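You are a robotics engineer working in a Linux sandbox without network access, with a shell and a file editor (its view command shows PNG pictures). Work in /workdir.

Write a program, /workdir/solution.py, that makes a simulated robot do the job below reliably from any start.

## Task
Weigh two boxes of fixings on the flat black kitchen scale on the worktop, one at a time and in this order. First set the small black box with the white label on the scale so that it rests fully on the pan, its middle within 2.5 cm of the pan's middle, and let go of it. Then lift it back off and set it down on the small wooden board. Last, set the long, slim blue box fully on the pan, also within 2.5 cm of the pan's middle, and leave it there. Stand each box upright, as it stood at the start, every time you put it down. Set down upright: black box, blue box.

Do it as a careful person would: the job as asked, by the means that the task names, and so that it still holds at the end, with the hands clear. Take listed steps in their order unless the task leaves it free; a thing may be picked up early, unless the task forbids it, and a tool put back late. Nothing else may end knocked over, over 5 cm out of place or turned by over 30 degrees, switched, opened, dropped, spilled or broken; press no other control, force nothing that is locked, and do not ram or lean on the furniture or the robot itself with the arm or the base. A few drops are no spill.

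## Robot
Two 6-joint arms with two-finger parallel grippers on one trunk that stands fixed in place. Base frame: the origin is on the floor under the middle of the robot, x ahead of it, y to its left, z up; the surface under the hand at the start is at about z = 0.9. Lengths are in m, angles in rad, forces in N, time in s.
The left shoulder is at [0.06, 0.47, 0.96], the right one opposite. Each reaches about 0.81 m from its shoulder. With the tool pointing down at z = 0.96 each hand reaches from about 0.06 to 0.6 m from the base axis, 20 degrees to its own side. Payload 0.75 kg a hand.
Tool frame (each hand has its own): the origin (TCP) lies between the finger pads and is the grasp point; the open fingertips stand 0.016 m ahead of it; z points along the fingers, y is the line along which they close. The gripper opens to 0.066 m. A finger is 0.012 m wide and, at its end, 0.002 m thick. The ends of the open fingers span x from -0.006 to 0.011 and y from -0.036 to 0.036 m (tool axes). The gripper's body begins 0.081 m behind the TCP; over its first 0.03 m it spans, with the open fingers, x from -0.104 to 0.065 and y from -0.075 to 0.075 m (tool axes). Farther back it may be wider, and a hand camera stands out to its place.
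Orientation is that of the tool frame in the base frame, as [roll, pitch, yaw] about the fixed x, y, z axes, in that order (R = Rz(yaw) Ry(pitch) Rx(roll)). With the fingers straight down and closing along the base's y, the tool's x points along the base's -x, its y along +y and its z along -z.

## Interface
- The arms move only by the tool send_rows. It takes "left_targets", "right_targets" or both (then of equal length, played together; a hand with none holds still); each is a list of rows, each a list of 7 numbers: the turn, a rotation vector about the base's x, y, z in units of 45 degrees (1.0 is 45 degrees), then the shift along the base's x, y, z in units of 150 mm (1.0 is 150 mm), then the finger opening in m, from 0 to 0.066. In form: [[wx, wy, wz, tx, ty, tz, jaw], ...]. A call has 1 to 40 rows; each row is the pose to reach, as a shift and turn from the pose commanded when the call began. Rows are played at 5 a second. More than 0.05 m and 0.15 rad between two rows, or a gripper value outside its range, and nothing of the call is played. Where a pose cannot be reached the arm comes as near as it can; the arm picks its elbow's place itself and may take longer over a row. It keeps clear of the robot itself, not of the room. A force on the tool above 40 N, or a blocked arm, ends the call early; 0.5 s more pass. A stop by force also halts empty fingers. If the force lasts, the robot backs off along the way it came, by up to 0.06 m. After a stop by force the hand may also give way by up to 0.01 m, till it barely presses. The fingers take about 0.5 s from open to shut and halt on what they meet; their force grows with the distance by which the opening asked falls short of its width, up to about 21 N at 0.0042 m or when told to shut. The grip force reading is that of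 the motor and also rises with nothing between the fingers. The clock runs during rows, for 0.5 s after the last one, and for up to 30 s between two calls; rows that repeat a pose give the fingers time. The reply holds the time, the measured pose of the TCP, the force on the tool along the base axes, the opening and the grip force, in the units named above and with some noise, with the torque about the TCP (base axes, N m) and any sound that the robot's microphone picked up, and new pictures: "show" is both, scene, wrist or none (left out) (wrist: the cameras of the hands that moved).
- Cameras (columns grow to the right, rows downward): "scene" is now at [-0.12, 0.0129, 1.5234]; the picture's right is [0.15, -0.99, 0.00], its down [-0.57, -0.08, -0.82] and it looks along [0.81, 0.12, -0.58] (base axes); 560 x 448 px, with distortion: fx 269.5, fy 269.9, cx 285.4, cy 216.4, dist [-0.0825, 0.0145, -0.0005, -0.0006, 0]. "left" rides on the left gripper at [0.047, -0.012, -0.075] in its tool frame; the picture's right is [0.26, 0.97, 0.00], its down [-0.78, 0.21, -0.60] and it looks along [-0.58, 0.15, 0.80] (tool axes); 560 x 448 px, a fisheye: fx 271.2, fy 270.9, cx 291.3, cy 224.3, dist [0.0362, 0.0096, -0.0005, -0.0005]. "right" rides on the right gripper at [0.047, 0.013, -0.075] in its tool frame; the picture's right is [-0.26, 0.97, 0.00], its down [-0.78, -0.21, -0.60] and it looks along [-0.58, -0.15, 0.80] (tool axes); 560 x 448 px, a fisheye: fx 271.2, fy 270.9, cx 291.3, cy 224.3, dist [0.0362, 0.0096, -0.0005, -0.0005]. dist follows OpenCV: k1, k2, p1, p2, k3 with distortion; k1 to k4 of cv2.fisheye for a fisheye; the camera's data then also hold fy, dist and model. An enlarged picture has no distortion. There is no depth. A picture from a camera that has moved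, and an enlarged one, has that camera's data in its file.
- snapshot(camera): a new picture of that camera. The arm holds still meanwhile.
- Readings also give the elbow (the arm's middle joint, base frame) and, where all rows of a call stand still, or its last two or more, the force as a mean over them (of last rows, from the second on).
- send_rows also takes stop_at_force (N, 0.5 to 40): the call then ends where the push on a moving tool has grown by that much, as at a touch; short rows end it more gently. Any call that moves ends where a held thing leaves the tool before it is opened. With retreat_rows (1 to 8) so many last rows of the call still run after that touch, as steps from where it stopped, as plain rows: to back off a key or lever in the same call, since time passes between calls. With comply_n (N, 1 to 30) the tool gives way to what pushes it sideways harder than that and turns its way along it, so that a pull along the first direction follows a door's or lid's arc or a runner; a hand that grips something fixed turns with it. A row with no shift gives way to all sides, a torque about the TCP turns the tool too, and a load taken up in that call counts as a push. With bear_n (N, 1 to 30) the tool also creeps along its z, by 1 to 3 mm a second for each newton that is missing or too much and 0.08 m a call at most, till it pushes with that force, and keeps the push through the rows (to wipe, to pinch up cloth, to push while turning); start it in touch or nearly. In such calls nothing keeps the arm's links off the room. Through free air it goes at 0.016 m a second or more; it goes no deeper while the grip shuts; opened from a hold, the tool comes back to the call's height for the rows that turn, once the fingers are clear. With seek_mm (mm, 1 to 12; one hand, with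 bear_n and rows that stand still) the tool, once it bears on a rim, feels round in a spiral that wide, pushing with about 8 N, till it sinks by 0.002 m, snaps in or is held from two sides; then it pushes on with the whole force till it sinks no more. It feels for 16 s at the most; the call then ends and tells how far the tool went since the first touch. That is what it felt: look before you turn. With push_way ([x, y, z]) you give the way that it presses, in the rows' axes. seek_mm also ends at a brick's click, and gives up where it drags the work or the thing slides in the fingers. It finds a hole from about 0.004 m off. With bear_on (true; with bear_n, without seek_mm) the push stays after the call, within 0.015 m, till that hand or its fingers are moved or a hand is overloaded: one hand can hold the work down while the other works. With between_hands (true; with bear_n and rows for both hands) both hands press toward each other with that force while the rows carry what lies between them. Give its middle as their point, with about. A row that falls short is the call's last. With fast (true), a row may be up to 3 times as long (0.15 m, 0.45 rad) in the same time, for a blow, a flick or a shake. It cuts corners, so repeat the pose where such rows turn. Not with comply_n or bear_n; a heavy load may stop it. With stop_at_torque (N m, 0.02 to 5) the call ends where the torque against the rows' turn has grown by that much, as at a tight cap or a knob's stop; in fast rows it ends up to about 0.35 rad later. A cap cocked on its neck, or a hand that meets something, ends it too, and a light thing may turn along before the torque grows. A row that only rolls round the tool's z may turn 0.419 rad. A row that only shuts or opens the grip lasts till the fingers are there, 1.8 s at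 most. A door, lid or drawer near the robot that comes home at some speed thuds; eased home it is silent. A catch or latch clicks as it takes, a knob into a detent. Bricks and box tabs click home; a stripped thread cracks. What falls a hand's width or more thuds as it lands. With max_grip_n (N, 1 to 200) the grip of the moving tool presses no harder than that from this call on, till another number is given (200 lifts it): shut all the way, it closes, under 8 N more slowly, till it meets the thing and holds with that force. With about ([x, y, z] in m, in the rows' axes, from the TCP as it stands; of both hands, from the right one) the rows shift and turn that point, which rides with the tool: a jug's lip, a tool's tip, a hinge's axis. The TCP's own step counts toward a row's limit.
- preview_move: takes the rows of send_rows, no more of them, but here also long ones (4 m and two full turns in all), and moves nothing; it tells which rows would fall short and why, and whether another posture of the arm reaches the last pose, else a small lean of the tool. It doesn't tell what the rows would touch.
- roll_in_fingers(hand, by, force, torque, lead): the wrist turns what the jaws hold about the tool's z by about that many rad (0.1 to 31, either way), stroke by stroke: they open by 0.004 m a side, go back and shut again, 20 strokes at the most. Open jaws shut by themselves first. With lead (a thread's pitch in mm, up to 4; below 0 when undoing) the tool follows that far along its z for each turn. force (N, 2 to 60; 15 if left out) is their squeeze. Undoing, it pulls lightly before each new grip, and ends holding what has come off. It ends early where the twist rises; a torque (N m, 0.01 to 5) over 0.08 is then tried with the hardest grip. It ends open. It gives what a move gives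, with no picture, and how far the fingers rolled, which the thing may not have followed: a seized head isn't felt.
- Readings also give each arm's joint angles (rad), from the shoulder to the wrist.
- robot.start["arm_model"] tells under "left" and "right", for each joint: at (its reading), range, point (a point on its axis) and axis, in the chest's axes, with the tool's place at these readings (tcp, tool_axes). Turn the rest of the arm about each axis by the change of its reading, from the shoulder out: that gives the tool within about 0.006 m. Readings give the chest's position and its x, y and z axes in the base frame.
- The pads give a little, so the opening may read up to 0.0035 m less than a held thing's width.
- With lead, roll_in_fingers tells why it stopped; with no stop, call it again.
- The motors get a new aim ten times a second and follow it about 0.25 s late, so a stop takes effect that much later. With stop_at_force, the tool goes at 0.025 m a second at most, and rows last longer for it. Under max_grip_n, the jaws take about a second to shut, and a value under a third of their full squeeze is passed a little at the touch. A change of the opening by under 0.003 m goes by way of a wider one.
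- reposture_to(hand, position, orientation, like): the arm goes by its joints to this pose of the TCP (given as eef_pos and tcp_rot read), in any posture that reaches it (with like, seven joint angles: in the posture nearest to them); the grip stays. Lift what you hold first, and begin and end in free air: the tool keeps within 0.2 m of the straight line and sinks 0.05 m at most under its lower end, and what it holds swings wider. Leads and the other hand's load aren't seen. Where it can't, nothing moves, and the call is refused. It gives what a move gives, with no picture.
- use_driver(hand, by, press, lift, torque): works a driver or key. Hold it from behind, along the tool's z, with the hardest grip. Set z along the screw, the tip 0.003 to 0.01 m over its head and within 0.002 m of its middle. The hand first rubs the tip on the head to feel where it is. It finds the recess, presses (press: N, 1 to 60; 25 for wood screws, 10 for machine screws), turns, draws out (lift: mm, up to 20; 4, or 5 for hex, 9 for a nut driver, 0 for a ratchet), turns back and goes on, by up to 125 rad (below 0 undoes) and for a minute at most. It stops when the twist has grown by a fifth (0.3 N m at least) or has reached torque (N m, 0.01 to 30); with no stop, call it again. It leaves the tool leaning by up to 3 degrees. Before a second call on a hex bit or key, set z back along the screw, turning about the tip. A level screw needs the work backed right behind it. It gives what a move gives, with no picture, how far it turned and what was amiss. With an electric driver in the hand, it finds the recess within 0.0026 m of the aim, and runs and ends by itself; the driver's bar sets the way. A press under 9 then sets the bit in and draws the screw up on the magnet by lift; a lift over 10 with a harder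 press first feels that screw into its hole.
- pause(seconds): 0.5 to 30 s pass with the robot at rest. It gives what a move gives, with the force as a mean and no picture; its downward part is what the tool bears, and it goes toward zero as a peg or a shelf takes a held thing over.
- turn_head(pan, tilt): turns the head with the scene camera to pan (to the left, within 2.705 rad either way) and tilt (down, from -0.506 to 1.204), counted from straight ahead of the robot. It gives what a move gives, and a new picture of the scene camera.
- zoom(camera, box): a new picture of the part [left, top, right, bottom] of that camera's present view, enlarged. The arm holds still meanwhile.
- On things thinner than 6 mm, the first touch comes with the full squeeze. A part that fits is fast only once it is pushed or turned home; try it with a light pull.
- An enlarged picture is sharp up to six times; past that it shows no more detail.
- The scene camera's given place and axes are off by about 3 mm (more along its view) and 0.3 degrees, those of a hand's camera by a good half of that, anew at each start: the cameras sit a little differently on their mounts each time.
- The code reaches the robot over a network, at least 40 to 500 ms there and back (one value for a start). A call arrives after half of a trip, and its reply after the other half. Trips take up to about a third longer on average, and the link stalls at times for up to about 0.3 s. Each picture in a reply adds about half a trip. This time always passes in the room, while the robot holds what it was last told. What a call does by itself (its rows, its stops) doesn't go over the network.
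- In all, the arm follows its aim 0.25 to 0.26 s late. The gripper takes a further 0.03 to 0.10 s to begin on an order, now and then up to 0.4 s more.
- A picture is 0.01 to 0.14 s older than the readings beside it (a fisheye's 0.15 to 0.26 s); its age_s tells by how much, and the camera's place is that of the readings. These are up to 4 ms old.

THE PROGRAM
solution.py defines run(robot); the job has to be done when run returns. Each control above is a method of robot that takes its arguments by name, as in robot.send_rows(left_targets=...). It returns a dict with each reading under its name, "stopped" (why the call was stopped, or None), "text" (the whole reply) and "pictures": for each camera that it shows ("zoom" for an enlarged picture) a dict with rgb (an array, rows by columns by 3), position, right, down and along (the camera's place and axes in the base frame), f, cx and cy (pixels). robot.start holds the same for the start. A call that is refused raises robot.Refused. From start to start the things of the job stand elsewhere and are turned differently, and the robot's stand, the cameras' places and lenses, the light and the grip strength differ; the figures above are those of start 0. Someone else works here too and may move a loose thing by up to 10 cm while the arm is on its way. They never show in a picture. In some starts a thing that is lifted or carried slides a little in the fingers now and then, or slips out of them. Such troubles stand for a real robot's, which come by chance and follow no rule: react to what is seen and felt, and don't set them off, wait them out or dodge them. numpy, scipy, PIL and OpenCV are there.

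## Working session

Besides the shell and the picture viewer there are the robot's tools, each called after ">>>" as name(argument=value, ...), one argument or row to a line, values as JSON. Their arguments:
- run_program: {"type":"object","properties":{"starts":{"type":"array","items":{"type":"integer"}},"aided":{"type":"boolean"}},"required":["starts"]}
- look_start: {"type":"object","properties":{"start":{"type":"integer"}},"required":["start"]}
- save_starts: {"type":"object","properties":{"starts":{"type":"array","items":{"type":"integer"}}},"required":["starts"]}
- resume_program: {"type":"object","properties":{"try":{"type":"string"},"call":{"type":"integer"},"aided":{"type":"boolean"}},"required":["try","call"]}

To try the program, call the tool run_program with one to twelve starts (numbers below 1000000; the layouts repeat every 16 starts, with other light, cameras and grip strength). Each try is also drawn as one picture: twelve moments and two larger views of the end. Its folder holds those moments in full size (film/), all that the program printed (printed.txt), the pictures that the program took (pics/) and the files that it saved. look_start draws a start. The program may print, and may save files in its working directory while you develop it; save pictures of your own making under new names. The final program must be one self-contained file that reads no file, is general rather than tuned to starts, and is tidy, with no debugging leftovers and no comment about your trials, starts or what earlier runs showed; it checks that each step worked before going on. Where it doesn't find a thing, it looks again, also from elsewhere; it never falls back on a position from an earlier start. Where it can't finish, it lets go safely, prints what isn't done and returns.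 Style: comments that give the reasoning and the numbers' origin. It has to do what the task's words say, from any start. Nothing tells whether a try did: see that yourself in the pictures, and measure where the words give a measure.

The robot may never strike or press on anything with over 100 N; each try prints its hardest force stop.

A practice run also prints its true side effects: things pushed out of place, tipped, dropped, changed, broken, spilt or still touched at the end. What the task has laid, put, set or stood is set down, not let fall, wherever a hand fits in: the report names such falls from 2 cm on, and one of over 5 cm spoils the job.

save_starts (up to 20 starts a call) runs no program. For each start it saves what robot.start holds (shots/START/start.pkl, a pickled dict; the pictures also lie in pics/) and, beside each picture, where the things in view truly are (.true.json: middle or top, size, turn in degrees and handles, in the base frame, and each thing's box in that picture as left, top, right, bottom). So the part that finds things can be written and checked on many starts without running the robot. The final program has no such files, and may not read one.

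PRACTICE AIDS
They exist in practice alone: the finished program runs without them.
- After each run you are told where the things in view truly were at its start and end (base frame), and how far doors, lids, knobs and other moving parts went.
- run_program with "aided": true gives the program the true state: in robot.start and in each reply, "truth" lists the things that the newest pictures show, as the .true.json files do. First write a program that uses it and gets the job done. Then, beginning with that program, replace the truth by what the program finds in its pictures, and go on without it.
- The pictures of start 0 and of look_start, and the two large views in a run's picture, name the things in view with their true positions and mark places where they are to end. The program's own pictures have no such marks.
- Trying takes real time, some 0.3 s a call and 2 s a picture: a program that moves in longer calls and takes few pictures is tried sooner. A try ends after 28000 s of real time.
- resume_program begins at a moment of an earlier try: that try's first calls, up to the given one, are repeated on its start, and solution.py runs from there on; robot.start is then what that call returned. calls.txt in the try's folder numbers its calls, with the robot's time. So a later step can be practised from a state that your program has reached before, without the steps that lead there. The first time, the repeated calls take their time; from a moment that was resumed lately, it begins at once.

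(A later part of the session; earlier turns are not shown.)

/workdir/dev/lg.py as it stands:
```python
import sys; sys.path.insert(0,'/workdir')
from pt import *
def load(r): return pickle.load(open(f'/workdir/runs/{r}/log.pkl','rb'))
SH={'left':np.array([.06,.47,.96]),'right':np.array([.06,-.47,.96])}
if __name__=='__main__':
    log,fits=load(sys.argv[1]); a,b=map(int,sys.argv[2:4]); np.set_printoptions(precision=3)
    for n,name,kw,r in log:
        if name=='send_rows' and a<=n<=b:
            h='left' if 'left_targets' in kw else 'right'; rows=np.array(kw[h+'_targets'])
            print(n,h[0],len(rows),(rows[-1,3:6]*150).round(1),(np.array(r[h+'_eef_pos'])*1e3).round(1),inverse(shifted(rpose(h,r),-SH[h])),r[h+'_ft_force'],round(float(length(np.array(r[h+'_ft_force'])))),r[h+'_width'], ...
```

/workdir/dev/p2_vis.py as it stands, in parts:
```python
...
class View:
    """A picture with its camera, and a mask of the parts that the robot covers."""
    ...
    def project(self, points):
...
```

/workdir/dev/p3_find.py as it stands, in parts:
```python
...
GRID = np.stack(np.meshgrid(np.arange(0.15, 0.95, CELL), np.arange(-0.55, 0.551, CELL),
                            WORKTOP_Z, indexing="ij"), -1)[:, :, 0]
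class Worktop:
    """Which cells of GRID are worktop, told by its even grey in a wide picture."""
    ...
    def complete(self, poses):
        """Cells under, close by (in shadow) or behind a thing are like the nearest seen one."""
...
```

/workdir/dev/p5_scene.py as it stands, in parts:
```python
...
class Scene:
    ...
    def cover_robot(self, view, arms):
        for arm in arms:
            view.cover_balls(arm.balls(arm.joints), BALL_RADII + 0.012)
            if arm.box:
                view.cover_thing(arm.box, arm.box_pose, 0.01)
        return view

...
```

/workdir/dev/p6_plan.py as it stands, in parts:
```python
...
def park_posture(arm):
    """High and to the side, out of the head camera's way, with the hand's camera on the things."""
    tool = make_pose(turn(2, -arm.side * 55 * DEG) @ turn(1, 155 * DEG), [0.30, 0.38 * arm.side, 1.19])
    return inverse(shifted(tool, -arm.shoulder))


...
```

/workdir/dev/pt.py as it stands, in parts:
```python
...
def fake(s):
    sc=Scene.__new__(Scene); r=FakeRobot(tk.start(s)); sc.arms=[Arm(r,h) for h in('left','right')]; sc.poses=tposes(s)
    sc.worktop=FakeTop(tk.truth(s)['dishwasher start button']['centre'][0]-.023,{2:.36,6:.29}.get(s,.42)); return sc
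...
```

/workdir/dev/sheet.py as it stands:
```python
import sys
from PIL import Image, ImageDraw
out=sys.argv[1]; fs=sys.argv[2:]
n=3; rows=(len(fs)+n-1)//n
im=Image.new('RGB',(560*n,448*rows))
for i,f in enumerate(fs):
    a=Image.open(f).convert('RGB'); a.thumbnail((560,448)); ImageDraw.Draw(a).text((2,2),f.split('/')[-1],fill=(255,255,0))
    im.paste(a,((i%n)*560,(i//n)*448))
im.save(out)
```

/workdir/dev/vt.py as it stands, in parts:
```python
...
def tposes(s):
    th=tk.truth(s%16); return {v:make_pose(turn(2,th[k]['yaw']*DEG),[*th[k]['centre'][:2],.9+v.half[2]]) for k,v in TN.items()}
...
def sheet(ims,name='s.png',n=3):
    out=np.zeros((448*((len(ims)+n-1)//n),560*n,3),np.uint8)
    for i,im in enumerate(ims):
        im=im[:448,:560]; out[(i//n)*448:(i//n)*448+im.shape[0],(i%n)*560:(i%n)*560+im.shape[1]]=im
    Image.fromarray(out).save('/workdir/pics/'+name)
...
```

View /tmp/s.png

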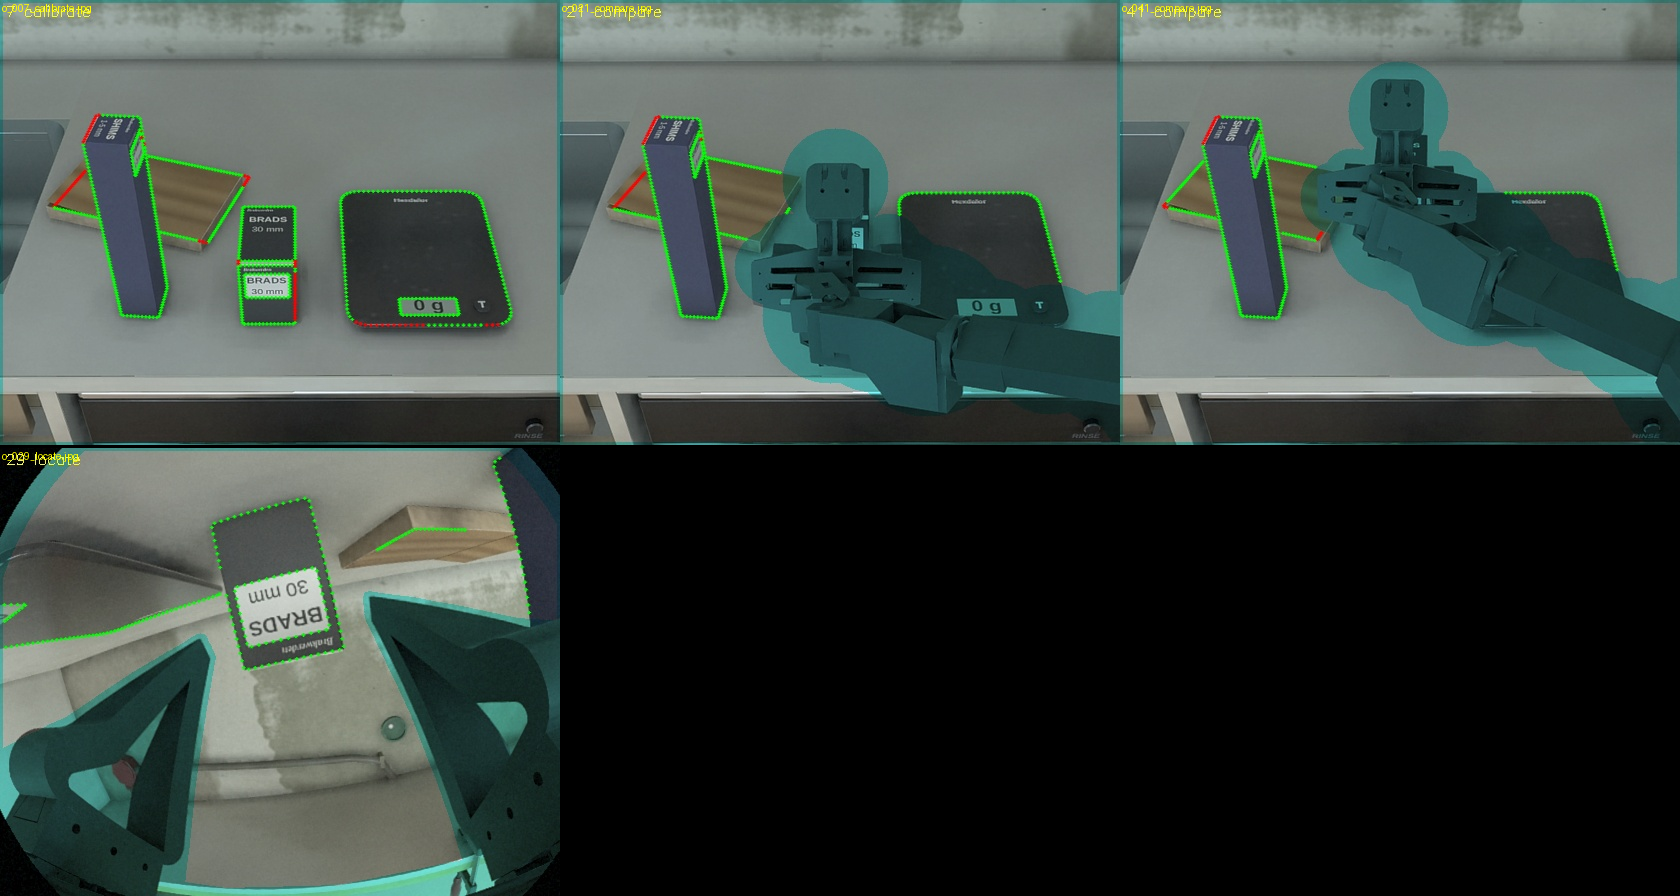

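```bash
cd /workdir/runs; python3 ../dev/sheet.py /tmp/s.png $(ls 009_start10/pics/*_scene.png | sed -n 2p) $(ls 009_start13/pics/*_scene.png | sed -n 2p) 009_start9/o_030_locate.jpg $(ls 009_start10/o_*locate.jpg | head -2) $(ls 009_start9/pics/*_scene.png | sed -n 2p)
```

```text
(no output)
```

View /tmp/s.png

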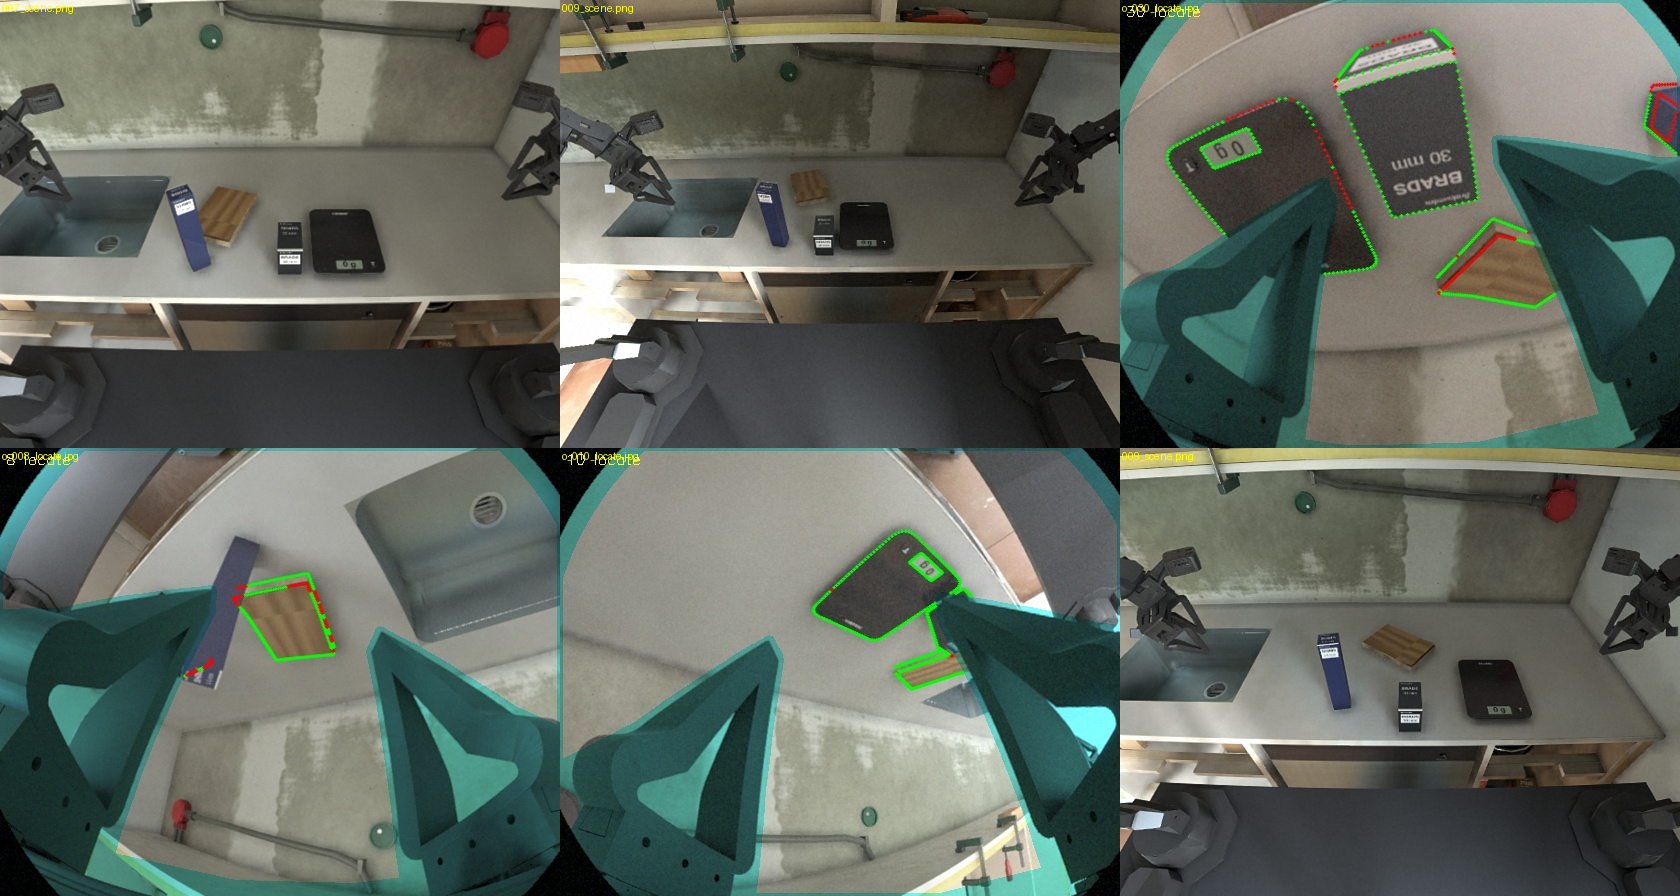

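```bash
cd /workdir/dev; grep -E 'search|calibrate |refresh' ../runs/009_start9/trace.txt | head -7 | cut -c1-200; for s in 0 2 3 4 6 7 8 11 12; do grep -E 'TRUTH blue|search blue' ../runs/009_start$s/trace.txt | head -2 | cut -c1-120| tr '\n' ' '; echo; done
cat > t17.py <<'E'
from t14 import *
import glob,json
def pic(f):
    j=json.load(open(f[:-4]+'.json')); j['rgb']=np.array(Image.open(f).convert('RGB')); return j
def wides():
    seen={}
    for d in sorted(glob.glob('/workdir/runs/0*_start*')):
        if int(d.split('/')[-1][:3])>=8:
            fs=sorted(glob.glob(d+'/pics/*_scene.png'))
            if len(fs)>1: seen[int(d.split('start')[-1])]=fs[1]
    return dict(sorted(seen.items()))
def wide(s,f):
    sc=fake(s%16)
    for a in sc.arms: a.joints=park_posture(a)
    return sc,sc.cover_robot(View(pic(f)),sc.arms)
if __name__=='__main__':
    ims=[]
    for s,f in wides().items():
      if s in map(int,sys.argv[1:]):
        sc,v=wide(s,f); w=Worktop(v); w.complete(tposes(s)); im=v.picture['rgb'].copy()
        for m,c in((w.span,(255,0,0)),(w.margin>0,(255,255,0)),(w.bare,(0,255,0))):
            p=v.project(GRID[m]).round().astype(int); im[p[:,1].clip(0,447),p[:,0].clip(0,559)]=c
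        ims.append(cv2.resize(im[90:346,100:420+40],(560,448)))
    sheet(ims)
E
python3 t17.py 10 13 9 6 11 12
```

```text
[7 18s] search blue box (405.1,177.8,1010.0) yaw -0.2 tilt 0.0 share 0.68/192 merit 45
[7 18s] search blue box (414.9,181.2,1010.0) yaw -2.6 tilt 180.0 share 0.67/192 merit 56
[7 18s] search scale (424.4,-240.6,909.0) yaw -89.9 tilt 0.0 share 0.99/295 merit 255
[7 18s] search board (609.7,20.6,909.0) yaw -127.3 tilt 0.0 share 0.97/261 merit 215
[7 18s] search black box (333.2,-10.7,942.5) yaw -90.1 tilt 0.0 share 0.97/249 merit 214
[8 18s]    fit calibrate blue 0.52/478 scal 0.83/636 boar 0.95/555 blac 0.97/529 strain 1.8 [-0.1  0.1  0.  -2.6  1.   3.9]
[8 18s] refresh None blue (375.6,168.6,1010.0) yaw 3.4 tilt 180.0; scal (425.7,-242.8,909.0) yaw -90.0 tilt 0.0; boar (610.4,20.9,909.0) yaw -127.1 tilt 0.0; blac (332.4,-11.0,942.5) yaw -90.1 tilt 0.
[0 0s]       TRUTH blue box (0.403, 0.157, 1.01) 154.0 0 [5 15s] search blue box (405.8,158.8,1010.0) yaw 153.9 tilt 0.0 share 0.97/217 merit 178 
[0 0s]       TRUTH blue box (0.383, 0.24, 1.01) -134.0 0 [7 19s] search blue box (388.3,243.4,1010.0) yaw -135.5 tilt 0.0 share 0.87/208 merit 142 
[0 0s]       TRUTH blue box (0.358, 0.117, 1.01) 49.0 0 [7 19s] search blue box (360.5,120.4,1010.0) yaw -134.0 tilt 0.0 share 0.94/227 merit 169 
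[0 0s]       TRUTH blue box (0.365, -0.054, 1.01) -92.0 0 [5 15s] search blue box (367.5,-53.5,1010.0) yaw 87.4 tilt 0.0 share 0.99/268 merit 244 
[0 0s]       TRUTH blue box (0.47, 0.167, 1.01) 174.0 0 [5 16s] search blue box (462.0,168.1,1010.0) yaw -1.2 tilt 0.0 share 0.87/237 merit 149 
[0 0s]       TRUTH blue box (0.342, 0.211, 1.01) 135.0 0 [5 16s] search blue box (345.9,216.7,1010.0) yaw 133.6 tilt 0.0 share 0.99/265 merit 224 
[0 0s]       TRUTH blue box (0.406, 0.232, 1.01) -140.0 0 [9 22s] search blue box (409.4,231.8,1010.0) yaw 37.9 tilt 0.0 share 0.90/187 merit 136 
[0 0s]       TRUTH blue box (0.379, 0.181, 1.01) 9.0 0 [5 16s] search blue box (384.4,180.6,1010.0) yaw -168.9 tilt 0.0 share 1.00/219 merit 197 
[0 0s]       TRUTH blue box (0.332, 0.143, 1.01) -144.0 0 [7 20s] search blue box (335.1,145.8,1010.0) yaw -144.6 tilt 0.0 share 0.90/194 merit 129 
```

View /workdir/pics/s.png

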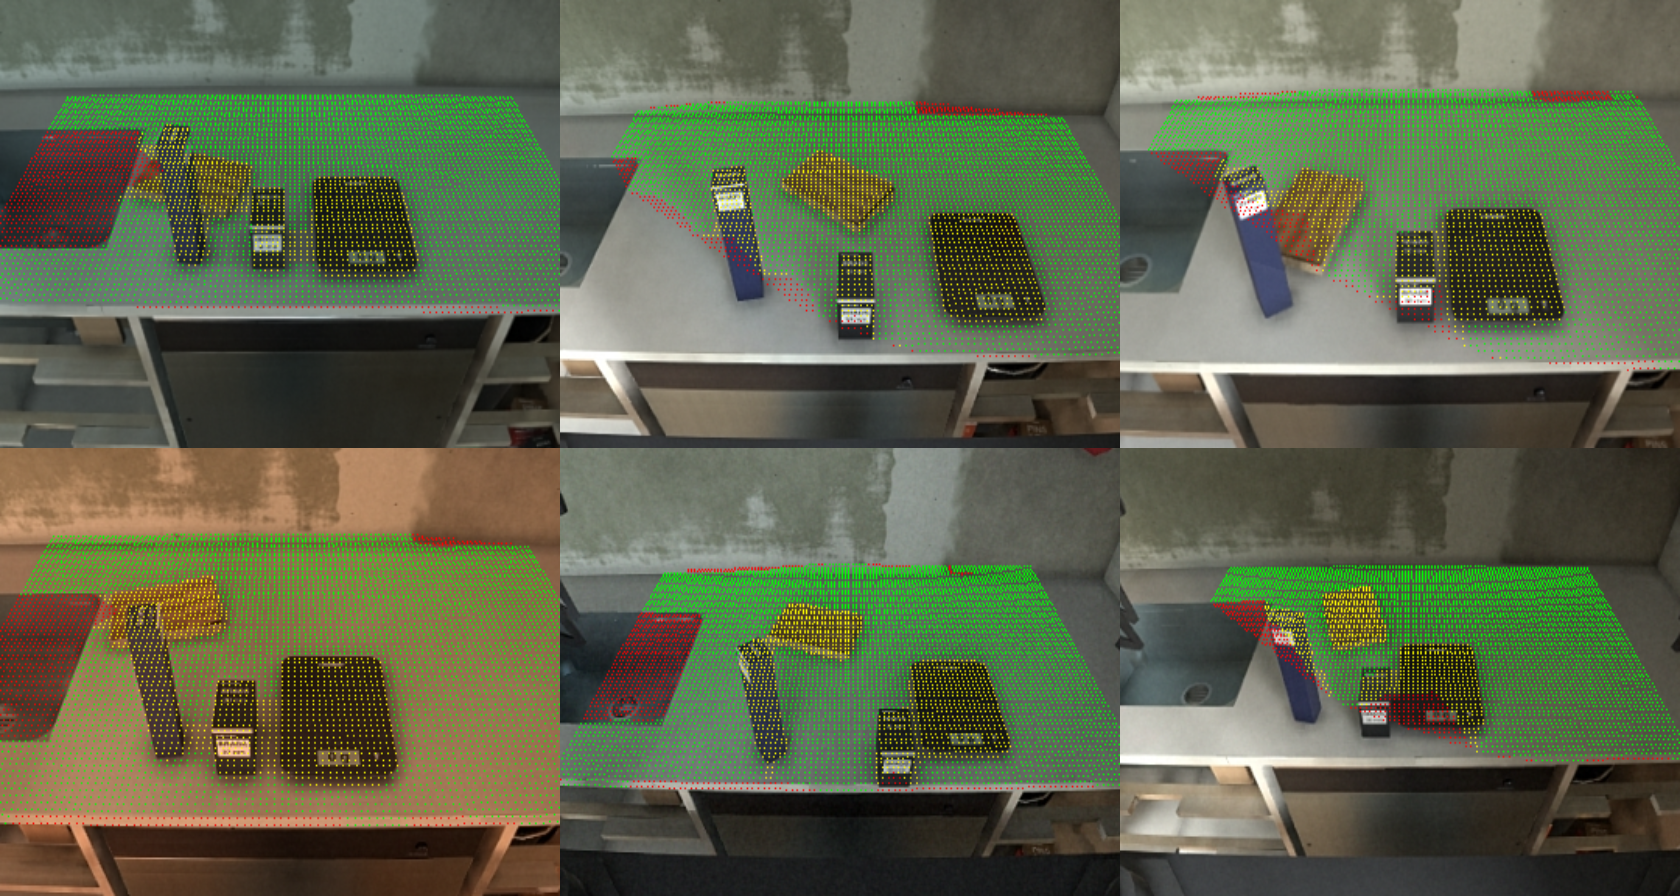

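>>> save_starts(
  starts=[16,17,18,19,20,21,22,23,24,25,26,27,28,29,30,31,32,33,34,35],
)

```text
shots/16: start.pkl, pics/000_scene.true.json, pics/000_right.true.json, pics/000_left.true.json
shots/17: start.pkl, pics/000_scene.true.json, pics/000_right.true.json, pics/000_left.true.json
shots/18: start.pkl, pics/000_scene.true.json, pics/000_right.true.json, pics/000_left.true.json
shots/19: start.pkl, pics/000_scene.true.json, pics/000_right.true.json, pics/000_left.true.json
shots/20: start.pkl, pics/000_scene.true.json, pics/000_right.true.json, pics/000_left.true.json
shots/21: start.pkl, pics/000_scene.true.json, pics/000_right.true.json, pics/000_left.true.json
shots/22: start.pkl, pics/000_scene.true.json, pics/000_right.true.json, pics/000_left.true.json
shots/23: start.pkl, pics/000_scene.true.json, pics/000_right.true.json, pics/000_left.true.json
shots/24: start.pkl, pics/000_scene.true.json, pics/000_right.true.json, pics/000_left.true.json
shots/25: start.pkl, pics/000_scene.true.json, pics/000_right.true.json, pics/000_left.true.json
shots/26: start.pkl, pics/000_scene.true.json, pics/000_right.true.json, pics/000_left.true.json
shots/27: start.pkl, pics/000_scene.true.json, pics/000_right.true.json, pics/000_left.true.json
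shots/28: start.pkl, pics/000_scene.true.json, pics/000_right.true.json, pics/000_left.true.json
shots/29: start.pkl, pics/000_scene.true.json, pics/000_right.true.json, pics/000_left.true.json
shots/30: start.pkl, pics/000_scene.true.json, pics/000_right.true.json, pics/000_left.true.json
shots/31: start.pkl, pics/000_scene.true.json, pics/000_right.true.json, pics/000_left.true.json
shots/32: start.pkl, pics/000_scene.true.json, pics/000_right.true.json, pics/000_left.true.json
shots/33: start.pkl, pics/000_scene.true.json, pics/000_right.true.json, pics/000_left.true.json
shots/34: start.pkl, pics/000_scene.true.json, pics/000_right.true.json, pics/000_left.true.json
shots/35: start.pkl, pics/000_scene.true.json, pics/000_right.true.json, pics/000_left.true.json
```

>>> save_starts(
  starts=[36,37,38,39,40,41,42,43,44,45,46,47,48,49,50,51,52,53,54,55],
)

```text
shots/36: start.pkl, pics/000_scene.true.json, pics/000_right.true.json, pics/000_left.true.json
shots/37: start.pkl, pics/000_scene.true.json, pics/000_right.true.json, pics/000_left.true.json
shots/38: start.pkl, pics/000_scene.true.json, pics/000_right.true.json, pics/000_left.true.json
shots/39: start.pkl, pics/000_scene.true.json, pics/000_right.true.json, pics/000_left.true.json
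shots/40: start.pkl, pics/000_scene.true.json, pics/000_right.true.json, pics/000_left.true.json
shots/41: start.pkl, pics/000_scene.true.json, pics/000_right.true.json, pics/000_left.true.json
shots/42: start.pkl, pics/000_scene.true.json, pics/000_right.true.json, pics/000_left.true.json
shots/43: start.pkl, pics/000_scene.true.json, pics/000_right.true.json, pics/000_left.true.json
shots/44: start.pkl, pics/000_scene.true.json, pics/000_right.true.json, pics/000_left.true.json
shots/45: start.pkl, pics/000_scene.true.json, pics/000_right.true.json, pics/000_left.true.json
shots/46: start.pkl, pics/000_scene.true.json, pics/000_right.true.json, pics/000_left.true.json
shots/47: start.pkl, pics/000_scene.true.json, pics/000_right.true.json, pics/000_left.true.json
shots/48: start.pkl, pics/000_scene.true.json, pics/000_right.true.json, pics/000_left.true.json
shots/49: start.pkl, pics/000_scene.true.json, pics/000_right.true.json, pics/000_left.true.json
shots/50: start.pkl, pics/000_scene.true.json, pics/000_right.true.json, pics/000_left.true.json
shots/51: start.pkl, pics/000_scene.true.json, pics/000_right.true.json, pics/000_left.true.json
shots/52: start.pkl, pics/000_scene.true.json, pics/000_right.true.json, pics/000_left.true.json
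shots/53: start.pkl, pics/000_scene.true.json, pics/000_right.true.json, pics/000_left.true.json
shots/54: start.pkl, pics/000_scene.true.json, pics/000_right.true.json, pics/000_left.true.json
shots/55: start.pkl, pics/000_scene.true.json, pics/000_right.true.json, pics/000_left.true.json
```

>>> save_starts(
  starts=[56,57,58,59,60,61,62,63,64,65,66,67,68,69,70,71,72,73,74,75],
)

```text
shots/56: start.pkl, pics/000_scene.true.json, pics/000_right.true.json, pics/000_left.true.json
shots/57: start.pkl, pics/000_scene.true.json, pics/000_right.true.json, pics/000_left.true.json
shots/58: start.pkl, pics/000_scene.true.json, pics/000_right.true.json, pics/000_left.true.json
shots/59: start.pkl, pics/000_scene.true.json, pics/000_right.true.json, pics/000_left.true.json
shots/60: start.pkl, pics/000_scene.true.json, pics/000_right.true.json, pics/000_left.true.json
shots/61: start.pkl, pics/000_scene.true.json, pics/000_right.true.json, pics/000_left.true.json
shots/62: start.pkl, pics/000_scene.true.json, pics/000_right.true.json, pics/000_left.true.json
shots/63: start.pkl, pics/000_scene.true.json, pics/000_right.true.json, pics/000_left.true.json
shots/64: start.pkl, pics/000_scene.true.json, pics/000_right.true.json, pics/000_left.true.json
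shots/65: start.pkl, pics/000_scene.true.json, pics/000_right.true.json, pics/000_left.true.json
shots/66: start.pkl, pics/000_scene.true.json, pics/000_right.true.json, pics/000_left.true.json
shots/67: start.pkl, pics/000_scene.true.json, pics/000_right.true.json, pics/000_left.true.json
shots/68: start.pkl, pics/000_scene.true.json, pics/000_right.true.json, pics/000_left.true.json
shots/69: start.pkl, pics/000_scene.true.json, pics/000_right.true.json, pics/000_left.true.json
shots/70: start.pkl, pics/000_scene.true.json, pics/000_right.true.json, pics/000_left.true.json
shots/71: start.pkl, pics/000_scene.true.json, pics/000_right.true.json, pics/000_left.true.json
shots/72: start.pkl, pics/000_scene.true.json, pics/000_right.true.json, pics/000_left.true.json
shots/73: start.pkl, pics/000_scene.true.json, pics/000_right.true.json, pics/000_left.true.json
shots/74: start.pkl, pics/000_scene.true.json, pics/000_right.true.json, pics/000_left.true.json
shots/75: start.pkl, pics/000_scene.true.json, pics/000_right.true.json, pics/000_left.true.json
```

```bash
cd /workdir; python3 - <<'E'
from PIL import Image, ImageDraw
S=list(range(16,76)); W,H=280,150
out=Image.new('RGB',(W*6,H*10))
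for i,s in enumerate(S):
    import json,numpy as np
    a=Image.open(f'shots/{s}/pics/000_scene.png').convert('RGB'); j=json.load(open(f'shots/{s}/pics/000_scene.json'))
    d=np.array([.5,0,.9])-j['position']; r=j['cy']+j['f']*(d@j['down'])/(d@j['along'])
    a=a.crop((0,int(r-160),560,int(r+140))).resize((W,H)); ImageDraw.Draw(a).text((2,2),str(s),fill=(255,255,0)); out.paste(a,(i%6*W,i//6*H))
out.save('/tmp/s.png')
E
```

```text
(no output)
```

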